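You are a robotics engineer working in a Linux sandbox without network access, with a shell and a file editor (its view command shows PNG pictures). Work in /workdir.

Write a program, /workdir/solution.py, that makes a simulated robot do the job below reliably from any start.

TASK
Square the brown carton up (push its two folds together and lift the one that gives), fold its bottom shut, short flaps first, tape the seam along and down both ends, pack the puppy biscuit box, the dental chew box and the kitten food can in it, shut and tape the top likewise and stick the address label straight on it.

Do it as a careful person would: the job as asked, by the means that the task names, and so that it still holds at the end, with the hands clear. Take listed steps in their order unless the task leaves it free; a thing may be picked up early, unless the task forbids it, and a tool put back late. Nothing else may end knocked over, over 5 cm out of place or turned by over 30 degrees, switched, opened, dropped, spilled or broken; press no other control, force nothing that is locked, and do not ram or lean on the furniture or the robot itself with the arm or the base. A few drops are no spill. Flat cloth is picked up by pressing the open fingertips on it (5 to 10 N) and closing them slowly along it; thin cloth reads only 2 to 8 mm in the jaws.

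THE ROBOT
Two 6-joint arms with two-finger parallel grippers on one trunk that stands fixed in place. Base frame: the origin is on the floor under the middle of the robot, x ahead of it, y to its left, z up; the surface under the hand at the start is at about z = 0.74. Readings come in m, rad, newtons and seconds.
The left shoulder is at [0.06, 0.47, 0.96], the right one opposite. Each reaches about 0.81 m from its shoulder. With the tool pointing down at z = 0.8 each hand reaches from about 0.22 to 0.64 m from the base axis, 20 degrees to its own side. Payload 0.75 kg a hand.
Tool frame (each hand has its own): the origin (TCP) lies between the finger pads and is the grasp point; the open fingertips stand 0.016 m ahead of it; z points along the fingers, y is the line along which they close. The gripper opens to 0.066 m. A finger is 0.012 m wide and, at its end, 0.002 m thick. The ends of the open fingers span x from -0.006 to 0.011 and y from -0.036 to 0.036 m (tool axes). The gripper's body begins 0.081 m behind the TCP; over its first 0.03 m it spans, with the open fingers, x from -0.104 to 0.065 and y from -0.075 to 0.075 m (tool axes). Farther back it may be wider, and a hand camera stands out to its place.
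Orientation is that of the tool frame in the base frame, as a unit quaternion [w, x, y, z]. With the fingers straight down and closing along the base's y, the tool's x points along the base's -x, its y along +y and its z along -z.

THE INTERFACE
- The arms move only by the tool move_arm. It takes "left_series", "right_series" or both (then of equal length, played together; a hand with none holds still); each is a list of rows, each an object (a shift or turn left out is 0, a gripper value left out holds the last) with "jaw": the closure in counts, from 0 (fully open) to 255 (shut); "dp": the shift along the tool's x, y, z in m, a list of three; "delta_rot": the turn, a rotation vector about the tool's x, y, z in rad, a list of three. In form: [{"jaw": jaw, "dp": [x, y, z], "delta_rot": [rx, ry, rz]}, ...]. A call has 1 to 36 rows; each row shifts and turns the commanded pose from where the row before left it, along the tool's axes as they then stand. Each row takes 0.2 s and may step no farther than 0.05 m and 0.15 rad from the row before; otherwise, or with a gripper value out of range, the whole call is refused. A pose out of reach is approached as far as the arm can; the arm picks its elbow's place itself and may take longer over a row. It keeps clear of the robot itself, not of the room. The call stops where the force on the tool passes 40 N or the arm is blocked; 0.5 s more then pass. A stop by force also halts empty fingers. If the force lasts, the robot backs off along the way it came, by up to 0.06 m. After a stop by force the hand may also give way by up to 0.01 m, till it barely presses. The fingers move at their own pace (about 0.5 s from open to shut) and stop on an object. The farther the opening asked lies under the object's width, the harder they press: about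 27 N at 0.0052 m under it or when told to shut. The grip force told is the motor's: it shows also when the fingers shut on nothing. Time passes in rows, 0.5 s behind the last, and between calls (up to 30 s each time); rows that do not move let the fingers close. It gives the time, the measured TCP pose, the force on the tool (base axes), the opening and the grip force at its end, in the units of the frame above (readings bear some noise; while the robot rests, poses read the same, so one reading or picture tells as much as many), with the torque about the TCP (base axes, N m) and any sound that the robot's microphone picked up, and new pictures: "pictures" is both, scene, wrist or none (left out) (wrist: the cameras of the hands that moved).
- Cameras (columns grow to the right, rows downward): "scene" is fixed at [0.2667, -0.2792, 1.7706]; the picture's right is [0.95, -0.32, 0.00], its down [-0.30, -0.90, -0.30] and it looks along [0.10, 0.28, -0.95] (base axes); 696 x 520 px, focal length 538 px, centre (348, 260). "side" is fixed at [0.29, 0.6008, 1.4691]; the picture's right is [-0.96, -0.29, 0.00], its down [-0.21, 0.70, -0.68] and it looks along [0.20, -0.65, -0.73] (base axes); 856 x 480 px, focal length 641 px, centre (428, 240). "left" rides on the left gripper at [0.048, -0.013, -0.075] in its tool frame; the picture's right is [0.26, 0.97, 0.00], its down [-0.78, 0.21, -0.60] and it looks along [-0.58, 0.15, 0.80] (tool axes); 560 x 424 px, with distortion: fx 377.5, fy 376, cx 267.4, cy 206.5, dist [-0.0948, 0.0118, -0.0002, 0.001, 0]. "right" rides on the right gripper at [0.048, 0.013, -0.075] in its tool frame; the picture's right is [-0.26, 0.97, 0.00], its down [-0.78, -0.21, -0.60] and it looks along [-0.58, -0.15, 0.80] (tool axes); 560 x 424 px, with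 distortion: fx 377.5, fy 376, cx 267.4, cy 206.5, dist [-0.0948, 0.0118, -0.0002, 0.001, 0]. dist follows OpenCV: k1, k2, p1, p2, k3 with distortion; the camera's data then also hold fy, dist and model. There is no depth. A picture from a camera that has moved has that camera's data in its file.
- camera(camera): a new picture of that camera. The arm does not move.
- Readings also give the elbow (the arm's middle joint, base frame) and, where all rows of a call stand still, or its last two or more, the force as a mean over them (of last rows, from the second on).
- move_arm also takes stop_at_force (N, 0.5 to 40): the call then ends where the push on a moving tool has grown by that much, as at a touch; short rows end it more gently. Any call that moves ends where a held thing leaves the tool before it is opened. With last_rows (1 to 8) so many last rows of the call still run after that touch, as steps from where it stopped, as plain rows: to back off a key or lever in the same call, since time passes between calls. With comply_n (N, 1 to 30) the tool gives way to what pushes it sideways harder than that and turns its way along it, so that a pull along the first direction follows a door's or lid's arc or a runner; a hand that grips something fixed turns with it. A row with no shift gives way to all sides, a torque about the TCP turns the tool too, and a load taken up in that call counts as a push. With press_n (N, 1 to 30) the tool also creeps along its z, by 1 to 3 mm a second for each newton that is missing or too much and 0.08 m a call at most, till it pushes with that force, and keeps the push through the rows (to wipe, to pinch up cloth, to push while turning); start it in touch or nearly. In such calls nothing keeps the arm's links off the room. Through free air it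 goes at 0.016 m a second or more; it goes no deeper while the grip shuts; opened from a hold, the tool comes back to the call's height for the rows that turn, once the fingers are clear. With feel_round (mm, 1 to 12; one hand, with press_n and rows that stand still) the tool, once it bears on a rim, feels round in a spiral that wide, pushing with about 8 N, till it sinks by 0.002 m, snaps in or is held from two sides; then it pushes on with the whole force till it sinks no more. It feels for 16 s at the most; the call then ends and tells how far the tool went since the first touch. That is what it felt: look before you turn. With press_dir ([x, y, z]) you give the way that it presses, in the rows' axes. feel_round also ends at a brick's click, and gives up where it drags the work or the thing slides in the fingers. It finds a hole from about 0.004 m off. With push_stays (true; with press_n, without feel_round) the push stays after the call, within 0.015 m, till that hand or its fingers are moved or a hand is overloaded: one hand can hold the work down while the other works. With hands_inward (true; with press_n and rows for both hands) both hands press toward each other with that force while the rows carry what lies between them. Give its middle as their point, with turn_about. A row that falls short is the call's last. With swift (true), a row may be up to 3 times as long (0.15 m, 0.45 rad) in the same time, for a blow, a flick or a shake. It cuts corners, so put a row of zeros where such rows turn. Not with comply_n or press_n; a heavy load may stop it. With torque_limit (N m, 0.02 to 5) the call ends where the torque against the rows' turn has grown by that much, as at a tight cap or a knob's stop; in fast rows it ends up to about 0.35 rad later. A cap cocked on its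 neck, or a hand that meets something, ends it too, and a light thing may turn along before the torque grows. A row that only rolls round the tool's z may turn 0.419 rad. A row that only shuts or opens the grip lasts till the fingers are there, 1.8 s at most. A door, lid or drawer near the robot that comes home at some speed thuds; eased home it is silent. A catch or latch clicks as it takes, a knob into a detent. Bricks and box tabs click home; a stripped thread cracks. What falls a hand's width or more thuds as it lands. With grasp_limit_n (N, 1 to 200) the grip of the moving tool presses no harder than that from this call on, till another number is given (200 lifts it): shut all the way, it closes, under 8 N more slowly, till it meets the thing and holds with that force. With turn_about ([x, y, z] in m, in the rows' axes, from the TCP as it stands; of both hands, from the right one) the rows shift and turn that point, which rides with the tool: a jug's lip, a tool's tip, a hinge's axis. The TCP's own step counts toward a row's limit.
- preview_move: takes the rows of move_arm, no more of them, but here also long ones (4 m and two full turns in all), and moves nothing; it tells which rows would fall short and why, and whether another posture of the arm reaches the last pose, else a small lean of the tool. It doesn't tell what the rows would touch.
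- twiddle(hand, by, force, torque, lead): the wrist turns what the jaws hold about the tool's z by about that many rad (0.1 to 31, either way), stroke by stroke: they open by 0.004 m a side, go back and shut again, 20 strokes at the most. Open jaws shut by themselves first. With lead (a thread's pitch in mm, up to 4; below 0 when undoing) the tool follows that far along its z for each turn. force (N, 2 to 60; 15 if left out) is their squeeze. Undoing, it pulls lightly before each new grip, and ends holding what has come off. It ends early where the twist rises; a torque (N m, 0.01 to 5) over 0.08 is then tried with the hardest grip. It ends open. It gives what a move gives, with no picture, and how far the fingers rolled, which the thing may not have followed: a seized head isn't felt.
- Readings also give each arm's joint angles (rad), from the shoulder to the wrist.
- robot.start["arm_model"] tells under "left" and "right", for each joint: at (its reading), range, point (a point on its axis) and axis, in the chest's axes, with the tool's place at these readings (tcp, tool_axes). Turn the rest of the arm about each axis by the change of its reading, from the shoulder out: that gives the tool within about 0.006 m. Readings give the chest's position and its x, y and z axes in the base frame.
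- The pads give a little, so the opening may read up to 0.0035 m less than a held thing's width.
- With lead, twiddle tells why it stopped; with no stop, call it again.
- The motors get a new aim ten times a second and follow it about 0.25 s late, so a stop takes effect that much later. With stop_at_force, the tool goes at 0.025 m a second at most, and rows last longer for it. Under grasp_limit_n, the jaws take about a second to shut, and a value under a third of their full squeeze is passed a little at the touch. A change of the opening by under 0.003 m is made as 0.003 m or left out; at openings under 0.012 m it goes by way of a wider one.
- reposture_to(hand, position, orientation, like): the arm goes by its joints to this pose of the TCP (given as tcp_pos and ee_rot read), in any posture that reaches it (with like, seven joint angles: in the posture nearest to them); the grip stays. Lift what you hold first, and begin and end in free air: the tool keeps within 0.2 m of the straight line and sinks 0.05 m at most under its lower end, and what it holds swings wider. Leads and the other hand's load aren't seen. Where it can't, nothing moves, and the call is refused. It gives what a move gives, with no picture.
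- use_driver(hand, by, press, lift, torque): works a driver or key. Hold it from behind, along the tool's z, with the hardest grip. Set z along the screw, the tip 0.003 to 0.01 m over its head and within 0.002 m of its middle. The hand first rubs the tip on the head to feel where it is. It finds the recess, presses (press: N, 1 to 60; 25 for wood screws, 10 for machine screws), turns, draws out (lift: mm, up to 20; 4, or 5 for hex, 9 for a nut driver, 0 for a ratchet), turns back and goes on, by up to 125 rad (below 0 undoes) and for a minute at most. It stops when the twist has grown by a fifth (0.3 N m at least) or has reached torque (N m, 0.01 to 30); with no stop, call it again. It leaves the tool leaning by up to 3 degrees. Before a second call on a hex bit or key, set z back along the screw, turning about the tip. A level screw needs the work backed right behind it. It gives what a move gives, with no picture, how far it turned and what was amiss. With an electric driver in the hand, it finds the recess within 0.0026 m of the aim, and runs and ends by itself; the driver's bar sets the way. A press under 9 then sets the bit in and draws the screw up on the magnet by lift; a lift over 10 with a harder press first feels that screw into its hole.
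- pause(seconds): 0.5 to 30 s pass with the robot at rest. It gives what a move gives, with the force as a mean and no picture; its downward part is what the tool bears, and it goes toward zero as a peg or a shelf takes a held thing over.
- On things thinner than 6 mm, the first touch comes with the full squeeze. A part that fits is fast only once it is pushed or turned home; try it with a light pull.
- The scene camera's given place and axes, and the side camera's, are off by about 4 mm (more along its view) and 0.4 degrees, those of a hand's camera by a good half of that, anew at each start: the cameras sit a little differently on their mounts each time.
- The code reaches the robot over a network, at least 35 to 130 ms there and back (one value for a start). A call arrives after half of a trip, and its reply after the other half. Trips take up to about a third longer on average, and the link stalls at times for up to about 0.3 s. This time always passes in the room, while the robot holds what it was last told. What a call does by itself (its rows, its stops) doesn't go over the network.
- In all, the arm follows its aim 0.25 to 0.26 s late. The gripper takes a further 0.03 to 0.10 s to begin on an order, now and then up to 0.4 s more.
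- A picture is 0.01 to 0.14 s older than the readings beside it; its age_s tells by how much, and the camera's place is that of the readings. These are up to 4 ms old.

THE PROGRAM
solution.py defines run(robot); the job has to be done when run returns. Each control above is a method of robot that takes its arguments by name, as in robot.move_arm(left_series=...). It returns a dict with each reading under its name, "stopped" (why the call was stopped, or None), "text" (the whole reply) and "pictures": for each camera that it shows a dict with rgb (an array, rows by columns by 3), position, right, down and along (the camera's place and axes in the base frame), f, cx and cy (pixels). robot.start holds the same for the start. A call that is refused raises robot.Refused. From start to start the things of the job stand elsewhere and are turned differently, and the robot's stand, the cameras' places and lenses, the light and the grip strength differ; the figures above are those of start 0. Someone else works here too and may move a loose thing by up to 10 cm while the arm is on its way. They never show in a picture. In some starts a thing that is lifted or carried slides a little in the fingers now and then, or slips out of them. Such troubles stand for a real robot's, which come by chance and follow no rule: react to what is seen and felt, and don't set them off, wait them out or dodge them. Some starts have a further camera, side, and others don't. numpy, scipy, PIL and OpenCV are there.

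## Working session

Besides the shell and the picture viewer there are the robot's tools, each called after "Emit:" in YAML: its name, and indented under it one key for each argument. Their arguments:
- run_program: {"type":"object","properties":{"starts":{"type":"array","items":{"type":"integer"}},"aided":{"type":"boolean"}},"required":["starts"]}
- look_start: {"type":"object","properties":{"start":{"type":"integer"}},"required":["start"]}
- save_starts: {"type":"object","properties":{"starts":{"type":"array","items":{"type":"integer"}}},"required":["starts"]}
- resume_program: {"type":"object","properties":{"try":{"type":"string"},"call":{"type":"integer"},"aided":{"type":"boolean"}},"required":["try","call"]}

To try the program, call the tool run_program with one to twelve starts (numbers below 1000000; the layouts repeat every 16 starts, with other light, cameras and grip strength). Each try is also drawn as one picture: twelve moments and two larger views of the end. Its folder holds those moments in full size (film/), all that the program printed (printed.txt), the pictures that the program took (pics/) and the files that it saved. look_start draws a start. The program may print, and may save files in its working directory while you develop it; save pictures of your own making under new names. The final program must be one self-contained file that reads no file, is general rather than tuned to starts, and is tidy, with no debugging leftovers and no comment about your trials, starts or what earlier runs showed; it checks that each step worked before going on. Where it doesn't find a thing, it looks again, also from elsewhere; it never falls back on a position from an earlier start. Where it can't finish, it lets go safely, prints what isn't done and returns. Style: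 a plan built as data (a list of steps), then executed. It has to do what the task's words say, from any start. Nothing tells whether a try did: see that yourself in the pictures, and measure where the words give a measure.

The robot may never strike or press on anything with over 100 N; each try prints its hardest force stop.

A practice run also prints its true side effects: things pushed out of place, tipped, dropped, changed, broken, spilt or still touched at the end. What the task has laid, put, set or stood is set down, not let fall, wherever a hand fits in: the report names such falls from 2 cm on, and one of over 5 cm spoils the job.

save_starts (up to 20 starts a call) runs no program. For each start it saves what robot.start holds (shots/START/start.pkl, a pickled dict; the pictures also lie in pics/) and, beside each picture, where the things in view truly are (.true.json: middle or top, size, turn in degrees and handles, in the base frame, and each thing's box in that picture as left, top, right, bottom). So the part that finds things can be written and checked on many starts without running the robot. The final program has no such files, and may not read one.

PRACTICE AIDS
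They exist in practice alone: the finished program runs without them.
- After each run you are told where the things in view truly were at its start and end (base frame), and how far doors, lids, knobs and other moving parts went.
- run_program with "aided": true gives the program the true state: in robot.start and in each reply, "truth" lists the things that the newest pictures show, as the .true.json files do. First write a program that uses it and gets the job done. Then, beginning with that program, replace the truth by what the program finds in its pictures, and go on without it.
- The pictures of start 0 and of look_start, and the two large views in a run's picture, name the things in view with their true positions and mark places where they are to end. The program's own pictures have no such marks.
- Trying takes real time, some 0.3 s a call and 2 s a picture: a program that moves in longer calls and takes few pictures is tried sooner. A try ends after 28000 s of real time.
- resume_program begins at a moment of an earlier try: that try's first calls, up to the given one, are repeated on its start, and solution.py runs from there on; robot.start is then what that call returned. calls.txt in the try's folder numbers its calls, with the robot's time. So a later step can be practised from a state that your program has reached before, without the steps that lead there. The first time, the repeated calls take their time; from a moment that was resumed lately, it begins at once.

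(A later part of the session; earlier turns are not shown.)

View /workdir/v/m.png

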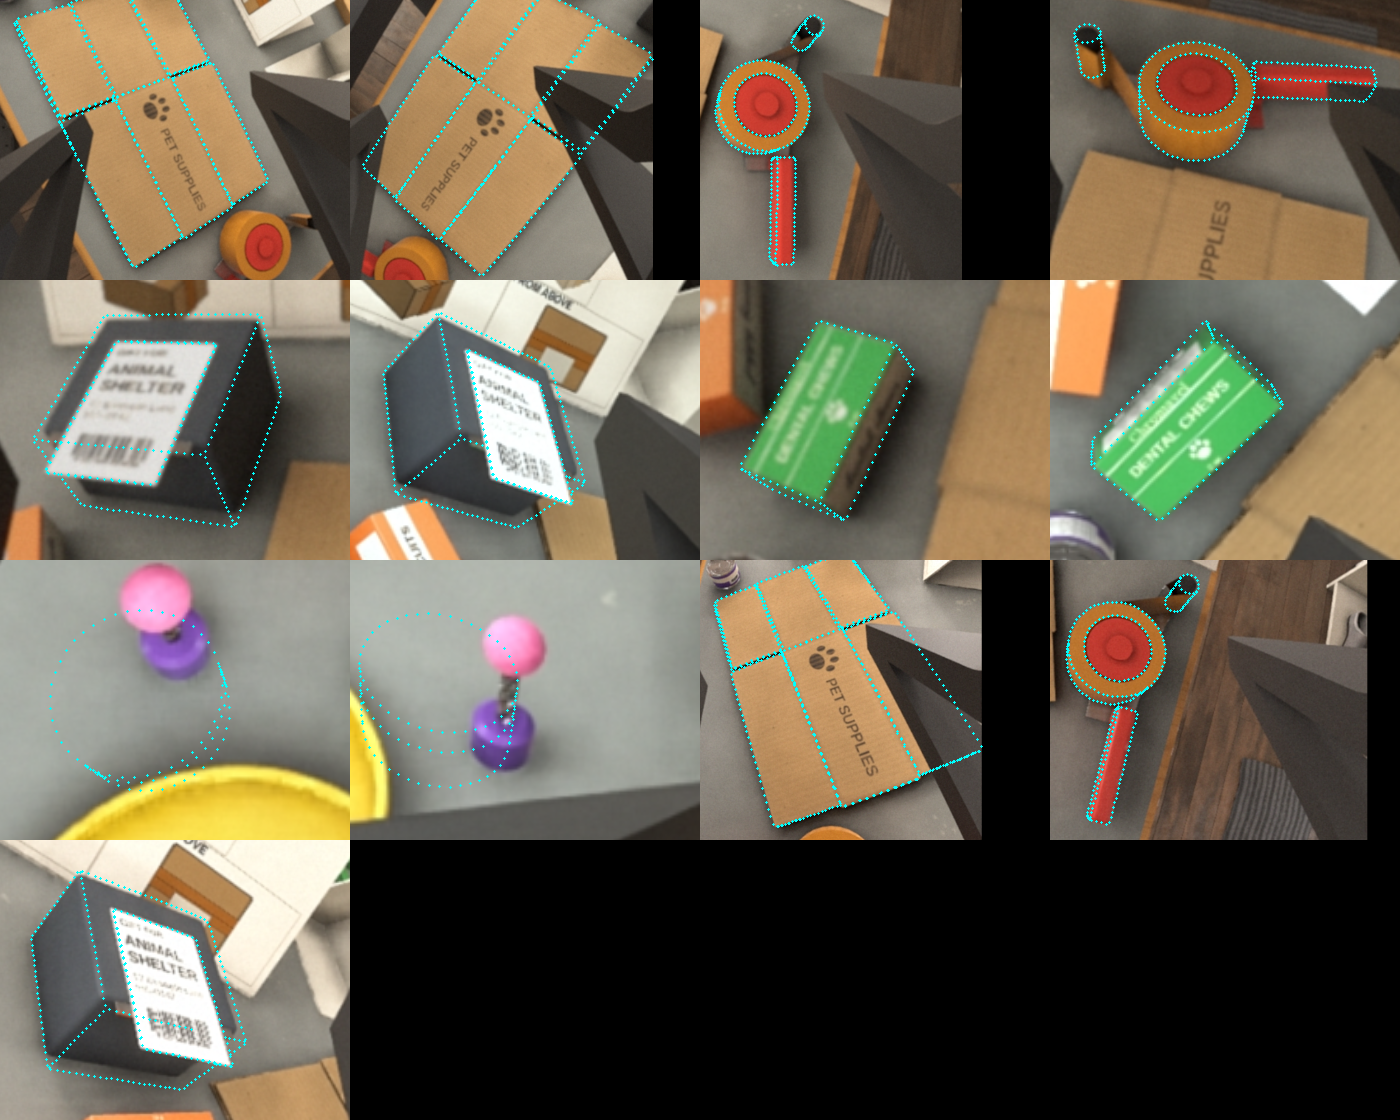

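```bash
cd /workdir && ls && wc -l src/*.py dev/*.py && cat src/a_base.py src/b_arm.py
```

```text
__pycache__
dev
exp
last.sh
mk.sh
mont.py
old
pics
runs
shots
show.sh
solution.py
src
start0
v
  162 src/a_base.py
  343 src/b_arm.py
  180 src/c_eyes.py
  272 src/d_things.py
   20 dev/hooks.py
   46 dev/off.py
   28 dev/s1.py
   15 dev/t1.py
 1066 total
"""Squares up a flat carton, shuts and tapes its bottom, packs it, shuts and tapes its top and labels it."""
import itertools
import math
from collections import namedtuple

import cv2
import numpy as np
from scipy.ndimage import gaussian_filter1d, maximum_filter1d
from scipy.spatial.transform import Rotation

# ---------------------------------------------------------------- geometry

X, Y, Z = np.eye(3)
TABLE = 0.74
rad, deg = np.radians, np.degrees


class Failure(Exception):
    """Something could not be done."""


def vec(*a):
    return np.array(a, float)


def unit(v):
    v = np.asarray(v, float)
    return v / np.linalg.norm(v, axis=-1, keepdims=True)


def rot(v):
    return cv2.Rodrigues(np.asarray(v, float))[0]


def rotvec(R):
    return Rotation.from_matrix(R).as_rotvec()


def rx(a):
    c, s = math.cos(a), math.sin(a)
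    return np.array([[1.0, 0, 0], [0, c, -s], [0, s, c]])


def ry(a):
    c, s = math.cos(a), math.sin(a)
    return np.array([[c, 0, s], [0, 1.0, 0], [-s, 0, c]])


def rz(a):
    c, s = math.cos(a), math.sin(a)
    return np.array([[c, -s, 0], [s, c, 0], [0, 0, 1.0]])


def pose(p=(0, 0, 0), R=None):
    T = np.eye(4)
    T[:3, 3] = p
    if R is not None:
        T[:3, :3] = R
    return T


def spot(x, y, yaw):
    """A frame on the table."""
    return pose([x, y, TABLE], rz(yaw))


def inv(T):
    return pose(-T[:3, :3].T @ T[:3, 3], T[:3, :3].T)


def apply(T, pts):
    return np.asarray(pts, float) @ T[:3, :3].T + T[:3, 3]


def shifted(T, by):
    return pose(T[:3, 3] + by, T[:3, :3])


def aim(z, y=None, x=None):
    """Axes with z as given and y (or x) as near as may be to the one given."""
    z = unit(z)
    x = unit(np.cross(y, z) if y is not None else np.asarray(x, float) - z * np.dot(x, z))
    return np.column_stack([x, np.cross(z, x), z])


def slant(away, toward, angle):
    """The direction that is turned by an angle in degrees from one axis toward another."""
    return away * math.cos(rad(angle)) + toward * math.sin(rad(angle))


def between(A, B, s):
    return pose(A[:3, 3] + s * (B[:3, 3] - A[:3, 3]), A[:3, :3] @ rot(s * rotvec(A[:3, :3].T @ B[:3, :3])))


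def gap(A, B):
    """The distance and the angle between two poses."""
    cosine = (np.sum(A[:3, :3] * B[:3, :3]) - 1) / 2
    return np.linalg.norm(B[:3, 3] - A[:3, 3]), math.acos(min(1, max(-1, cosine)))


def wrap(a, period=2 * math.pi):
    return (a + period / 2) % period - period / 2


Part = namedtuple("Part", "T half colour round")


def block(x, y, z, colour="any"):
    """A block between the given bounds."""
    low, high = np.array([x, y, z], float).T
    return Part(pose((low + high) / 2), np.abs(high - low) / 2, colour, False)


def drum(x, y, radius, z, colour="any"):
    """An upright cylinder."""
    return Part(pose([x, y, (z[0] + z[1]) / 2]), vec(radius, radius, (z[1] - z[0]) / 2), colour, True)


def placed(T, parts):
    return [part._replace(T=T @ part.T) for part in parts]


def skin(parts, step):
    """Points all over the parts' faces."""
    points = []
    for part in parts:
        grid = np.stack(np.meshgrid(*[np.linspace(-1, 1, math.ceil(2 * h / step) + 1) for h in part.half]), -1)
        grid = grid[np.abs(grid).max(-1) == 1]
        if part.round:
            grid[:, :2] /= np.maximum(np.linalg.norm(grid[:, :2], axis=1, keepdims=True), 1)
        points.append(apply(part.T, grid * part.half))
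    return np.vstack(points)


class Solid:
    """Parts stacked for quick reckoning."""

    def __init__(self, parts):
        self.T, self.half, self.colour, self.round = (np.array(column) for column in zip(*parts))

    def distances(self, pts):
        """How near the points come to each part; below 0 inside it."""
        local = np.abs((pts - self.T[:, None, :3, 3]) @ self.T[:, :3, :3])
        local[self.round, :, 0] = np.hypot(local[self.round, :, 0], local[self.round, :, 1])
        local[self.round, :, 1] = 0
        out = local - self.half[:, None]
        deepest = np.maximum(np.maximum(out[..., 0], out[..., 1]), out[..., 2]).min(1)
        np.maximum(out, 0, out=out)
        return np.sqrt(np.einsum("pnk,pnk->pn", out, out).min(1)) + np.minimum(deepest, 0)

    def entries(self, eye, rays):
        """How far each unit ray runs before it enters each part."""
        start = (eye - self.T[:, None, :3, 3]) @ self.T[:, :3, :3]
        way = rays @ self.T[:, :3, :3] + 1e-12
        half = np.maximum(self.half[:, None] - 0.0002, 0.0001)
        first, second = (-half - start) / way, (half - start) / way
        near, far = np.minimum(first, second).max(-1), np.maximum(first, second).min(-1)
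        for k in np.flatnonzero(self.round):
            a, b = (way[k, :, :2] ** 2).sum(-1), way[k, :, :2] @ start[k, 0, :2]
            root = np.sqrt(np.maximum(b * b - a * (start[k, 0, :2] @ start[k, 0, :2] - half[k, 0, 0] ** 2), 0))
            near[k], far[k] = np.maximum(near[k], (-b - root) / a), np.minimum(far[k], (root - b) / a)
        return np.where((near < far) & (far > 0), near, np.inf)


# ---------------------------------------------------------------- the arms

HANDS = ("left", "right")
SIDE = {"left": 1, "right": -1}
OTHER = {"left": "right", "right": "left"}
SHOULDER = {hand: vec(0.06, 0.47 * side, 0.96) for hand, side in SIDE.items()}
MIRROR = {"left": vec(-1, 1, 1, -1, 1, -1), "right": np.ones(6)}
UPPER, UPPER_BEND, FORE, HAND, TIP = 0.3059, 0.1974, 0.3, 0.1998, 0.016
LIMITS = np.array([[-3.05, 3.05], [-1.81, 1.22], [0.26, 3.1], [-3.05, 3.05], [0.08, 2.19], [-3.05, 3.05]])
OPEN, SHUT = 0.066, 0.0
STIFFNESS = vec(80, 225, 165, 65, 85, 28)
FRICTION = vec(4.2, 4.0, 4.0, 2.0, 1.8, 4.8) / 1000
FRICTION_PER_LOAD = vec(0, 0.48, 0.4, 0, 0, 0)
SAG = np.array([[0, 11, 0, 0, 0, 0], [0, 24, 19, 0, 0, 0], [0, 19, 9, 35, 24, 0]]) / 1000
STAND = [block((-0.4, 0.175), (-0.62, 0.62), (0.7, 0.835))] + [drum(0.06, 0.47 * side, 0.075, (0.8, 1.0))
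                                                                for side in SIDE.values()]
GRIPPER = {hand: [block((-0.035, 0.022), (-0.075, 0.075), (-0.098, -0.073)),
                  block((0.02, 0.063), (-0.013 * side - 0.014, -0.013 * side + 0.014), (-0.09, -0.068)),
                  block((-0.105, -0.04), (-0.027, 0.027), (-0.14, -0.097)),
                  block((-0.035, 0.032), (-0.032, 0.032), (-0.215, -0.098))] for hand, side in SIDE.items()}
GRIPPER_SKIN = {hand: skin(parts, 0.017) for hand, parts in GRIPPER.items()}
LINK = [block((-0.035, 0.035), (-0.035, 0.035), (0, FORE))]
LINK_SKIN = skin(LINK, 0.04)
FINGER_SKIN = np.array([(x * min(0.003 + 0.32 * back, 0.023), y * min(0.002 + 0.37 * back, 0.025), TIP - back)
                        for back in np.arange(0, 0.09, 0.008) for x in (-1, 1) for y in (0, 1)])


def tip(point, R):
    """The tool pose with axes R whose fingertips are at the point."""
    return pose(np.asarray(point, float) - TIP * R[:, 2], R)


def fingers(opening):
    one = FINGER_SKIN + opening / 2 * Y
    return np.vstack([one, one * vec(1, -1, 1)])


def forward(hand, q):
    """Tool pose, elbow and wrist for six joint angles (counted as on the right arm)."""
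    elbow = SHOULDER[hand] + UPPER * (rz(q[0]) @ ry(q[1] + UPPER_BEND))[:, 2]
    R = rz(q[0]) @ ry(q[1] + q[2])
    wrist = elbow + FORE * R[:, 2]
    R = R @ rz(q[3]) @ ry(q[4]) @ rz(q[5])
    return pose(wrist + HAND * R[:, 2], R), elbow, wrist


def posture(hand, T):
    """The joint angles that give a tool pose with the elbow up and the wrist bent forward, or None."""
    w = T[:3, 3] - HAND * T[:3, 2] - SHOULDER[hand]
    d = np.linalg.norm(w)
    if not 0.1 < d < UPPER + FORE - 0.001:
        return None
    q0 = math.atan2(w[1], w[0])
    lean = math.atan2(math.hypot(w[0], w[1]), w[2]) - math.acos((UPPER ** 2 + d * d - FORE ** 2) / (2 * UPPER * d))
    q1 = lean - UPPER_BEND
    q2 = math.acos((d * d - UPPER ** 2 - FORE ** 2) / (2 * UPPER * FORE)) + UPPER_BEND
    M = (rz(q0) @ ry(q1 + q2)).T @ T[:3, :3]
    q = vec(q0, q1, q2, math.atan2(M[1, 2], M[0, 2]), math.acos(min(1, max(-1, M[2, 2]))),
            math.atan2(M[2, 1], -M[2, 0]))
    return q if slack(q) > 0 else None


def slack(q):
    """How far the joints are from their nearest limit."""
    return float(min((q - LIMITS[:, 0]).min(), (LIMITS[:, 1] - q).min()))


def links(hand, q):
    """The frames of the tool, the forearm and the upper arm."""
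    T, elbow, wrist = forward(hand, q)
    level = rz(q[0])
    return T, pose(elbow, level @ ry(q[1] + q[2])), pose(SHOULDER[hand], level @ ry(q[1] + UPPER_BEND))


def arm_parts(hand, q, opening):
    T, fore, upper = links(hand, q)
    jaws = [block((-wide, wide), (-opening / 2 - wide, opening / 2 + wide), z)
            for wide, z in ((0.012, (-0.012, TIP)), (0.024, (-0.073, -0.012)))]
    return placed(T, GRIPPER[hand] + jaws) + placed(fore, LINK) + placed(upper, LINK)


def levers(hand, q):
    """The tool pose, the points where weights act and a function that gives the joint torques of a force."""
    T, elbow, wrist = forward(hand, q)
    level, fore = rz(q[0])[:, 1], rz(q[0]) @ ry(q[1] + q[2])
    axes = np.array([Z, level, level, fore[:, 2], (fore @ rz(q[3]))[:, 1], T[:3, 2]])
    pivots = np.array([SHOULDER[hand], SHOULDER[hand], elbow, wrist, wrist, wrist])
    return T, (elbow, wrist, T[:3, 3]), lambda point, force: (np.cross(axes, point - pivots)) @ force


class Arm:
    """One soft arm. It leads each wanted pose by the sag and the friction of its joints, and by the wanted push."""

    def __init__(self, hand, reading):
        self.hand, self.opening, self.anchored = hand, OPEN, False
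        self.zero, self.flex, self.play, self.way = np.zeros((4, 6))
        self.hold()
        self.read(reading)
        self.sent = self.read_pose
        self.stay()

    def hold(self, parts=(), mass=0.0, centre=(0, 0, 0), touch=(0, 0, TIP)):
        """Tell what the hand carries and with which point it pushes, in the tool's frame."""
        self.held, self.mass, self.centre, self.touch = list(parts), mass, centre, touch
        self.held_skin = skin(parts, 0.02) if parts else np.zeros((0, 3))

    def read(self, reading):
        h = self.hand
        w, x, y, z = reading[h + "_ee_rot"]
        self.read_pose = pose(reading[h + "_tcp_pos"], Rotation.from_quat([x, y, z, w]).as_matrix())
        self.joints = np.array(reading[h + "_joint angles"])[[0, 1, 3, 4, 5, 6]] * MIRROR[h]
        self.force, self.width = np.array(reading[h + "_wrist_force"]), reading[h + "_width"]

    def weight_lag(self, q):
        T, points, torque = levers(self.hand, q)
        lag = sum(sag * torque(point, Z) for sag, point in zip(SAG, points))
        return lag + torque(apply(T, self.centre), 9.81 * self.mass * Z) / STIFFNESS

    def error(self, lag):
        """How far the joints truly stand from their readings."""
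        return self.zero - self.flex * lag - self.play * np.tanh(lag / 0.0005)

    @property
    def true_joints(self):
        return self.joints + self.error(self.weight_lag(self.joints))

    @property
    def pose(self):
        return forward(self.hand, self.true_joints)[0]

    @property
    def tip(self):
        return apply(self.pose, TIP * Z)

    @property
    def miss(self):
        """How far the tool stands from its goal."""
        return self.pose[:3, 3] - self.goal[:3, 3]

    def stay(self):
        """Want the pose that the arm has now."""
        self.q, self.goal, self.push = self.true_joints, self.pose, np.zeros(3)

    def skin(self, q, opening):
        """Points on the fingers, and on the rest of the hand, its load and the forearm."""
        T, fore, _ = links(self.hand, q)
        return apply(T, fingers(opening)), np.vstack([apply(T, GRIPPER_SKIN[self.hand]), apply(T, self.held_skin),
                                                      apply(fore, LINK_SKIN)])

    def parts(self, q=None):
        q = self.q if q is None else q
        return arm_parts(self.hand, q, self.opening) + placed(forward(self.hand, q)[0], self.held)

    def lead(self, q, way, push):
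        """The pose to command so that the joints come to q and the hand pushes as wanted."""
        T, _, torque = levers(self.hand, q)
        lag = self.weight_lag(q)
        friction = way * (FRICTION + FRICTION_PER_LOAD * np.abs(lag))
        give = torque(apply(T, self.touch), push) / STIFFNESS
        return forward(self.hand, q - self.error(lag) + lag + friction + give)[0]

    def track(self, stations):
        """The arm's states (goal, q, way, push, sent) along a list of (pose, push)."""
        states, q, way, at = [], self.q, self.way, self.goal
        for T, push in stations:
            last, q = q, q if max(gap(at, T)) < 1e-6 else posture(self.hand, T)
            if q is None or np.abs(q - last).max() > 1.5:
                raise Failure(f"the {self.hand} arm cannot reach {T[:3, 3].round(3)}")
            way, at = np.clip(way + (q - last) / 0.002, -1, 1), T
            states.append((T, q, way, push, self.lead(q, way, push)))
        return states


def route(arm, goal, obstacles, margin=0.03):
    """Joint angles at the corners of a way to the goal posture that keeps clear of the obstacles."""
    solid, random = Solid(obstacles), np.random.default_rng(0)

    def room(q):
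        return solid.distances(np.vstack(arm.skin(q, max(arm.opening, arm.width))))

    ends = np.minimum(room(arm.q), room(goal))
    needed = np.minimum(margin, ends - 0.002 - 0.15 * np.abs(ends))

    def clear(a, b):
        steps = np.linspace(0, 1, int(np.abs(b - a).max() / 0.05) + 2)[1:]
        return all((room(a + s * (b - a)) >= needed).all() for s in random.permutation(steps))

    if clear(arm.q, goal):
        return [arm.q, goal]
    trees = [[arm.q]], [[goal]]
    for attempt in range(1500):
        wish = arm.q + random.random(6) * (goal - arm.q) + random.normal(size=6) * (0.2 + attempt / 1000)
        wish = np.clip(wish, LIMITS[:, 0] + 0.1, LIMITS[:, 1] - 0.1)
        grown, other = trees[attempt % 2], trees[1 - attempt % 2]
        near = min(grown, key=lambda way: np.abs(way[-1] - wish).sum())
        new = near[-1] + (wish - near[-1]) * min(1, 0.7 / np.abs(wish - near[-1]).max())
        if not clear(near[-1], new):
            continue
        grown.append(near + [new])
        near = min(other, key=lambda way: np.abs(way[-1] - new).sum())
        if clear(new, near[-1]):
            corners = (grown[-1] + near[::-1])[::-1 if attempt % 2 else 1]
            way = corners[:1]
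            while len(corners) > 1:
                reach = next(k for k in range(len(corners) - 1, 0, -1) if k == 1 or clear(corners[0], corners[k]))
                corners = corners[reach:]
                way.append(corners[0])
            return way
    raise Failure(f"the {arm.hand} arm finds no free way")


def paced(hand, corners, pace):
    """Joint angles, one set for each row, along the corners of a way."""
    rows = []
    for a, b in zip(corners, corners[1:]):
        fine = np.linspace(a, b, int(np.abs(b - a).max() / 0.02) + 2)
        poses = [forward(hand, q)[0] for q in fine]
        gaps = np.array([gap(A, B) for A, B in zip(poses, poses[1:])]) / vec(0.042, 0.13)
        length = np.append(0, np.cumsum(np.maximum(gaps.max(1), np.abs(fine[1] - fine[0]).max() / 0.2))) / pace
        marks = np.linspace(0, length[-1], math.ceil(length[-1] + 1e-9) + 1)[1:]
        rows += [a + s * (b - a) for s in np.interp(marks, length, np.linspace(0, 1, len(fine)))] + [b]
    return rows[:-1]


class Robot:
    """Both arms. Each call has rows for both, since an idle hand would let its push go."""

    def __init__(self, link):
        self.link, self.heard = link, ""
        self.arm = {hand: Arm(hand, link.start) for hand in HANDS}
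        self.left, self.right = self.arm["left"], self.arm["right"]

    def call(self, control, **arguments):
        try:
            reading = getattr(self.link, control)(**arguments)
        except self.link.Refused as refusal:
            raise Failure(f"the robot refused a move ({refusal})") from refusal
        for arm in self.arm.values():
            arm.read(reading)
        self.heard += reading["text"]
        return reading

    def move(self, left=(), right=(), push=None, jaws=None, speed=0.025, turn=0.1, dwell=0, may_stop=False):
        """Take the hands together through their poses, at a speed and a turn per row, and rest for some rows.

        push gives a hand the force (N) that it is to exert from now on, jaws its opening (m).
        """
        paths = {h: [self.arm[h].goal] + ([p] if isinstance(p, np.ndarray) else list(p))
                 for h, p in zip(HANDS, (left, right))}
        legs = max(2, *map(len, paths.values())) + dwell
        moving = [h for h in HANDS if len(paths[h]) > 1 or h in (push or {})]
        paths = {h: p + p[-1:] * (legs - len(p)) for h, p in paths.items()}
        pushes = {h: (a.push, np.asarray((push or {}).get(h, a.push), float)) for h, a in self.arm.items()}
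        stations = {h: [] for h in HANDS}
        for leg in range(legs - 1):
            rows = max(max(d / speed, a / turn) for d, a in [gap(p[leg], p[leg + 1]) for p in paths.values()])
            if leg == 0:
                rows = max(rows, *(np.linalg.norm(b - a) / 4 for a, b in pushes.values()))
            rows = max(1, math.ceil(rows - 1e-4))
            for s in np.arange(1, rows + 1) / rows:
                for h, (a, b) in pushes.items():
                    stations[h].append((between(paths[h][leg], paths[h][leg + 1], s), b if leg else a + s * (b - a)))
        states = {h: self.arm[h].track(stations[h]) for h in HANDS}
        for hand, opening in (jaws or {}).items():
            self.arm[hand].opening = opening
        stopped = self.play(states)
        for hand, arm in self.arm.items():
            if not stopped:
                arm.goal, arm.q, arm.way, arm.push, _ = states[hand][-1]
                continue
            arm.sent, arm.anchored = arm.read_pose, False
            if hand in moving:
                arm.stay()
        if stopped and not may_stop:
            raise Failure(f"a move was stopped ({stopped})")

    def play(self, states):
        """Send the commanded poses as rows. Returns why they were stopped, or None."""
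        rows = [{hand: arm.sent for hand, arm in self.arm.items()}]
        for pair in zip(*(states[hand] for hand in HANDS)):
            last, row = rows[-1], {hand: state[-1] for hand, state in zip(HANDS, pair)}
            pieces = math.ceil(max(max(d / 0.049, a / 0.148, 1) for d, a in [gap(last[h], row[h]) for h in HANDS]))
            rows += [{h: between(last[h], row[h], (k + 1) / pieces) for h in HANDS} for k in range(pieces)]
        for first in range(0, len(rows) - 1, 36):
            series, some = {}, rows[first:first + 37]
            for hand, arm in self.arm.items():
                steps = [inv(A[hand]) @ B[hand] for A, B in zip(some, some[1:])]
                series[hand + "_series"] = [{"jaw": round(255 * (1 - arm.opening / OPEN)),
                                             "dp": D[:3, 3].round(7).tolist(),
                                             "delta_rot": rotvec(D[:3, :3]).round(7).tolist()} for D in steps]
                arm.sent = some[-1][hand]
            reading = self.call("move_arm", **series)
            if reading["stopped"] or "approached as far" in reading["text"]:
                return reading["stopped"] or "out of reach"
        return None

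    def anchor(self, hand):
        """In free air: go to the goal by the joints, after which the commanded pose is known exactly."""
        arm = self.arm[hand]
        arm.push, arm.anchored = np.zeros(3), True
        arm.sent = arm.lead(arm.q, arm.way, arm.push)
        x, y, z, w = Rotation.from_matrix(arm.sent[:3, :3]).as_quat().tolist()
        self.call("reposture_to", hand=hand, position=arm.sent[:3, 3].tolist(), orientation=[w, x, y, z],
                  like=np.insert(arm.q * MIRROR[hand], 2, 0.0).tolist())

    def travel(self, obstacles, goals, jaws=None, pace=1.0):
        """Take hands through free air to their goals, round the obstacles and each other."""
        ends = {hand: posture(hand, T) for hand, T in goals.items()}
        if any(q is None for q in ends.values()):
            raise Failure("a hand cannot reach its place")
        for hand, opening in (jaws or {}).items():
            self.arm[hand].opening = opening
        order = sorted(ends, key=lambda hand: -self.apart({hand: ends[hand]}))
        rows = {}
        for hand in order:
            beside = self.arm[OTHER[hand]].parts(ends[OTHER[hand]] if OTHER[hand] in rows else None)
            rows[hand] = paced(hand, route(self.arm[hand], ends[hand], obstacles + beside), pace)
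        together = all(self.apart({hand: way[min(k, len(way) - 1)] for hand, way in rows.items()}) > 0.04
                       for k in range(max(map(len, rows.values()))))
        for hands in [order] if together else [[hand] for hand in order]:
            self.move(**{hand: [forward(hand, q)[0] for q in rows[hand]] for hand in hands}, speed=1, turn=1)
        for hand in order:
            arm = self.arm[hand]
            if not arm.anchored or gap(arm.pose, arm.goal)[0] > 0.012:
                self.anchor(hand)

    def apart(self, joints):
        """The room between the arms, with some of them at other joint angles."""
        left = np.vstack(self.left.skin(joints.get("left", self.left.q), self.left.opening))
        return Solid(self.right.parts(joints.get("right"))).distances(left).min()

    def home_in(self, hand, within=0.0012):
        """In free air: take out what the hand misses its goal by sideways. Returns the shift that this needs."""
        arm, goal, shift = self.arm[hand], self.arm[hand].goal, np.zeros(3)
        for _ in range(3):
            miss = (arm.pose[:3, 3] - goal[:3, 3]) * vec(1, 1, 0)
            if np.linalg.norm(miss) < within:
                break
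            shift -= 0.7 * miss
            self.move(**{hand: shifted(goal, shift)})
        return shift
```

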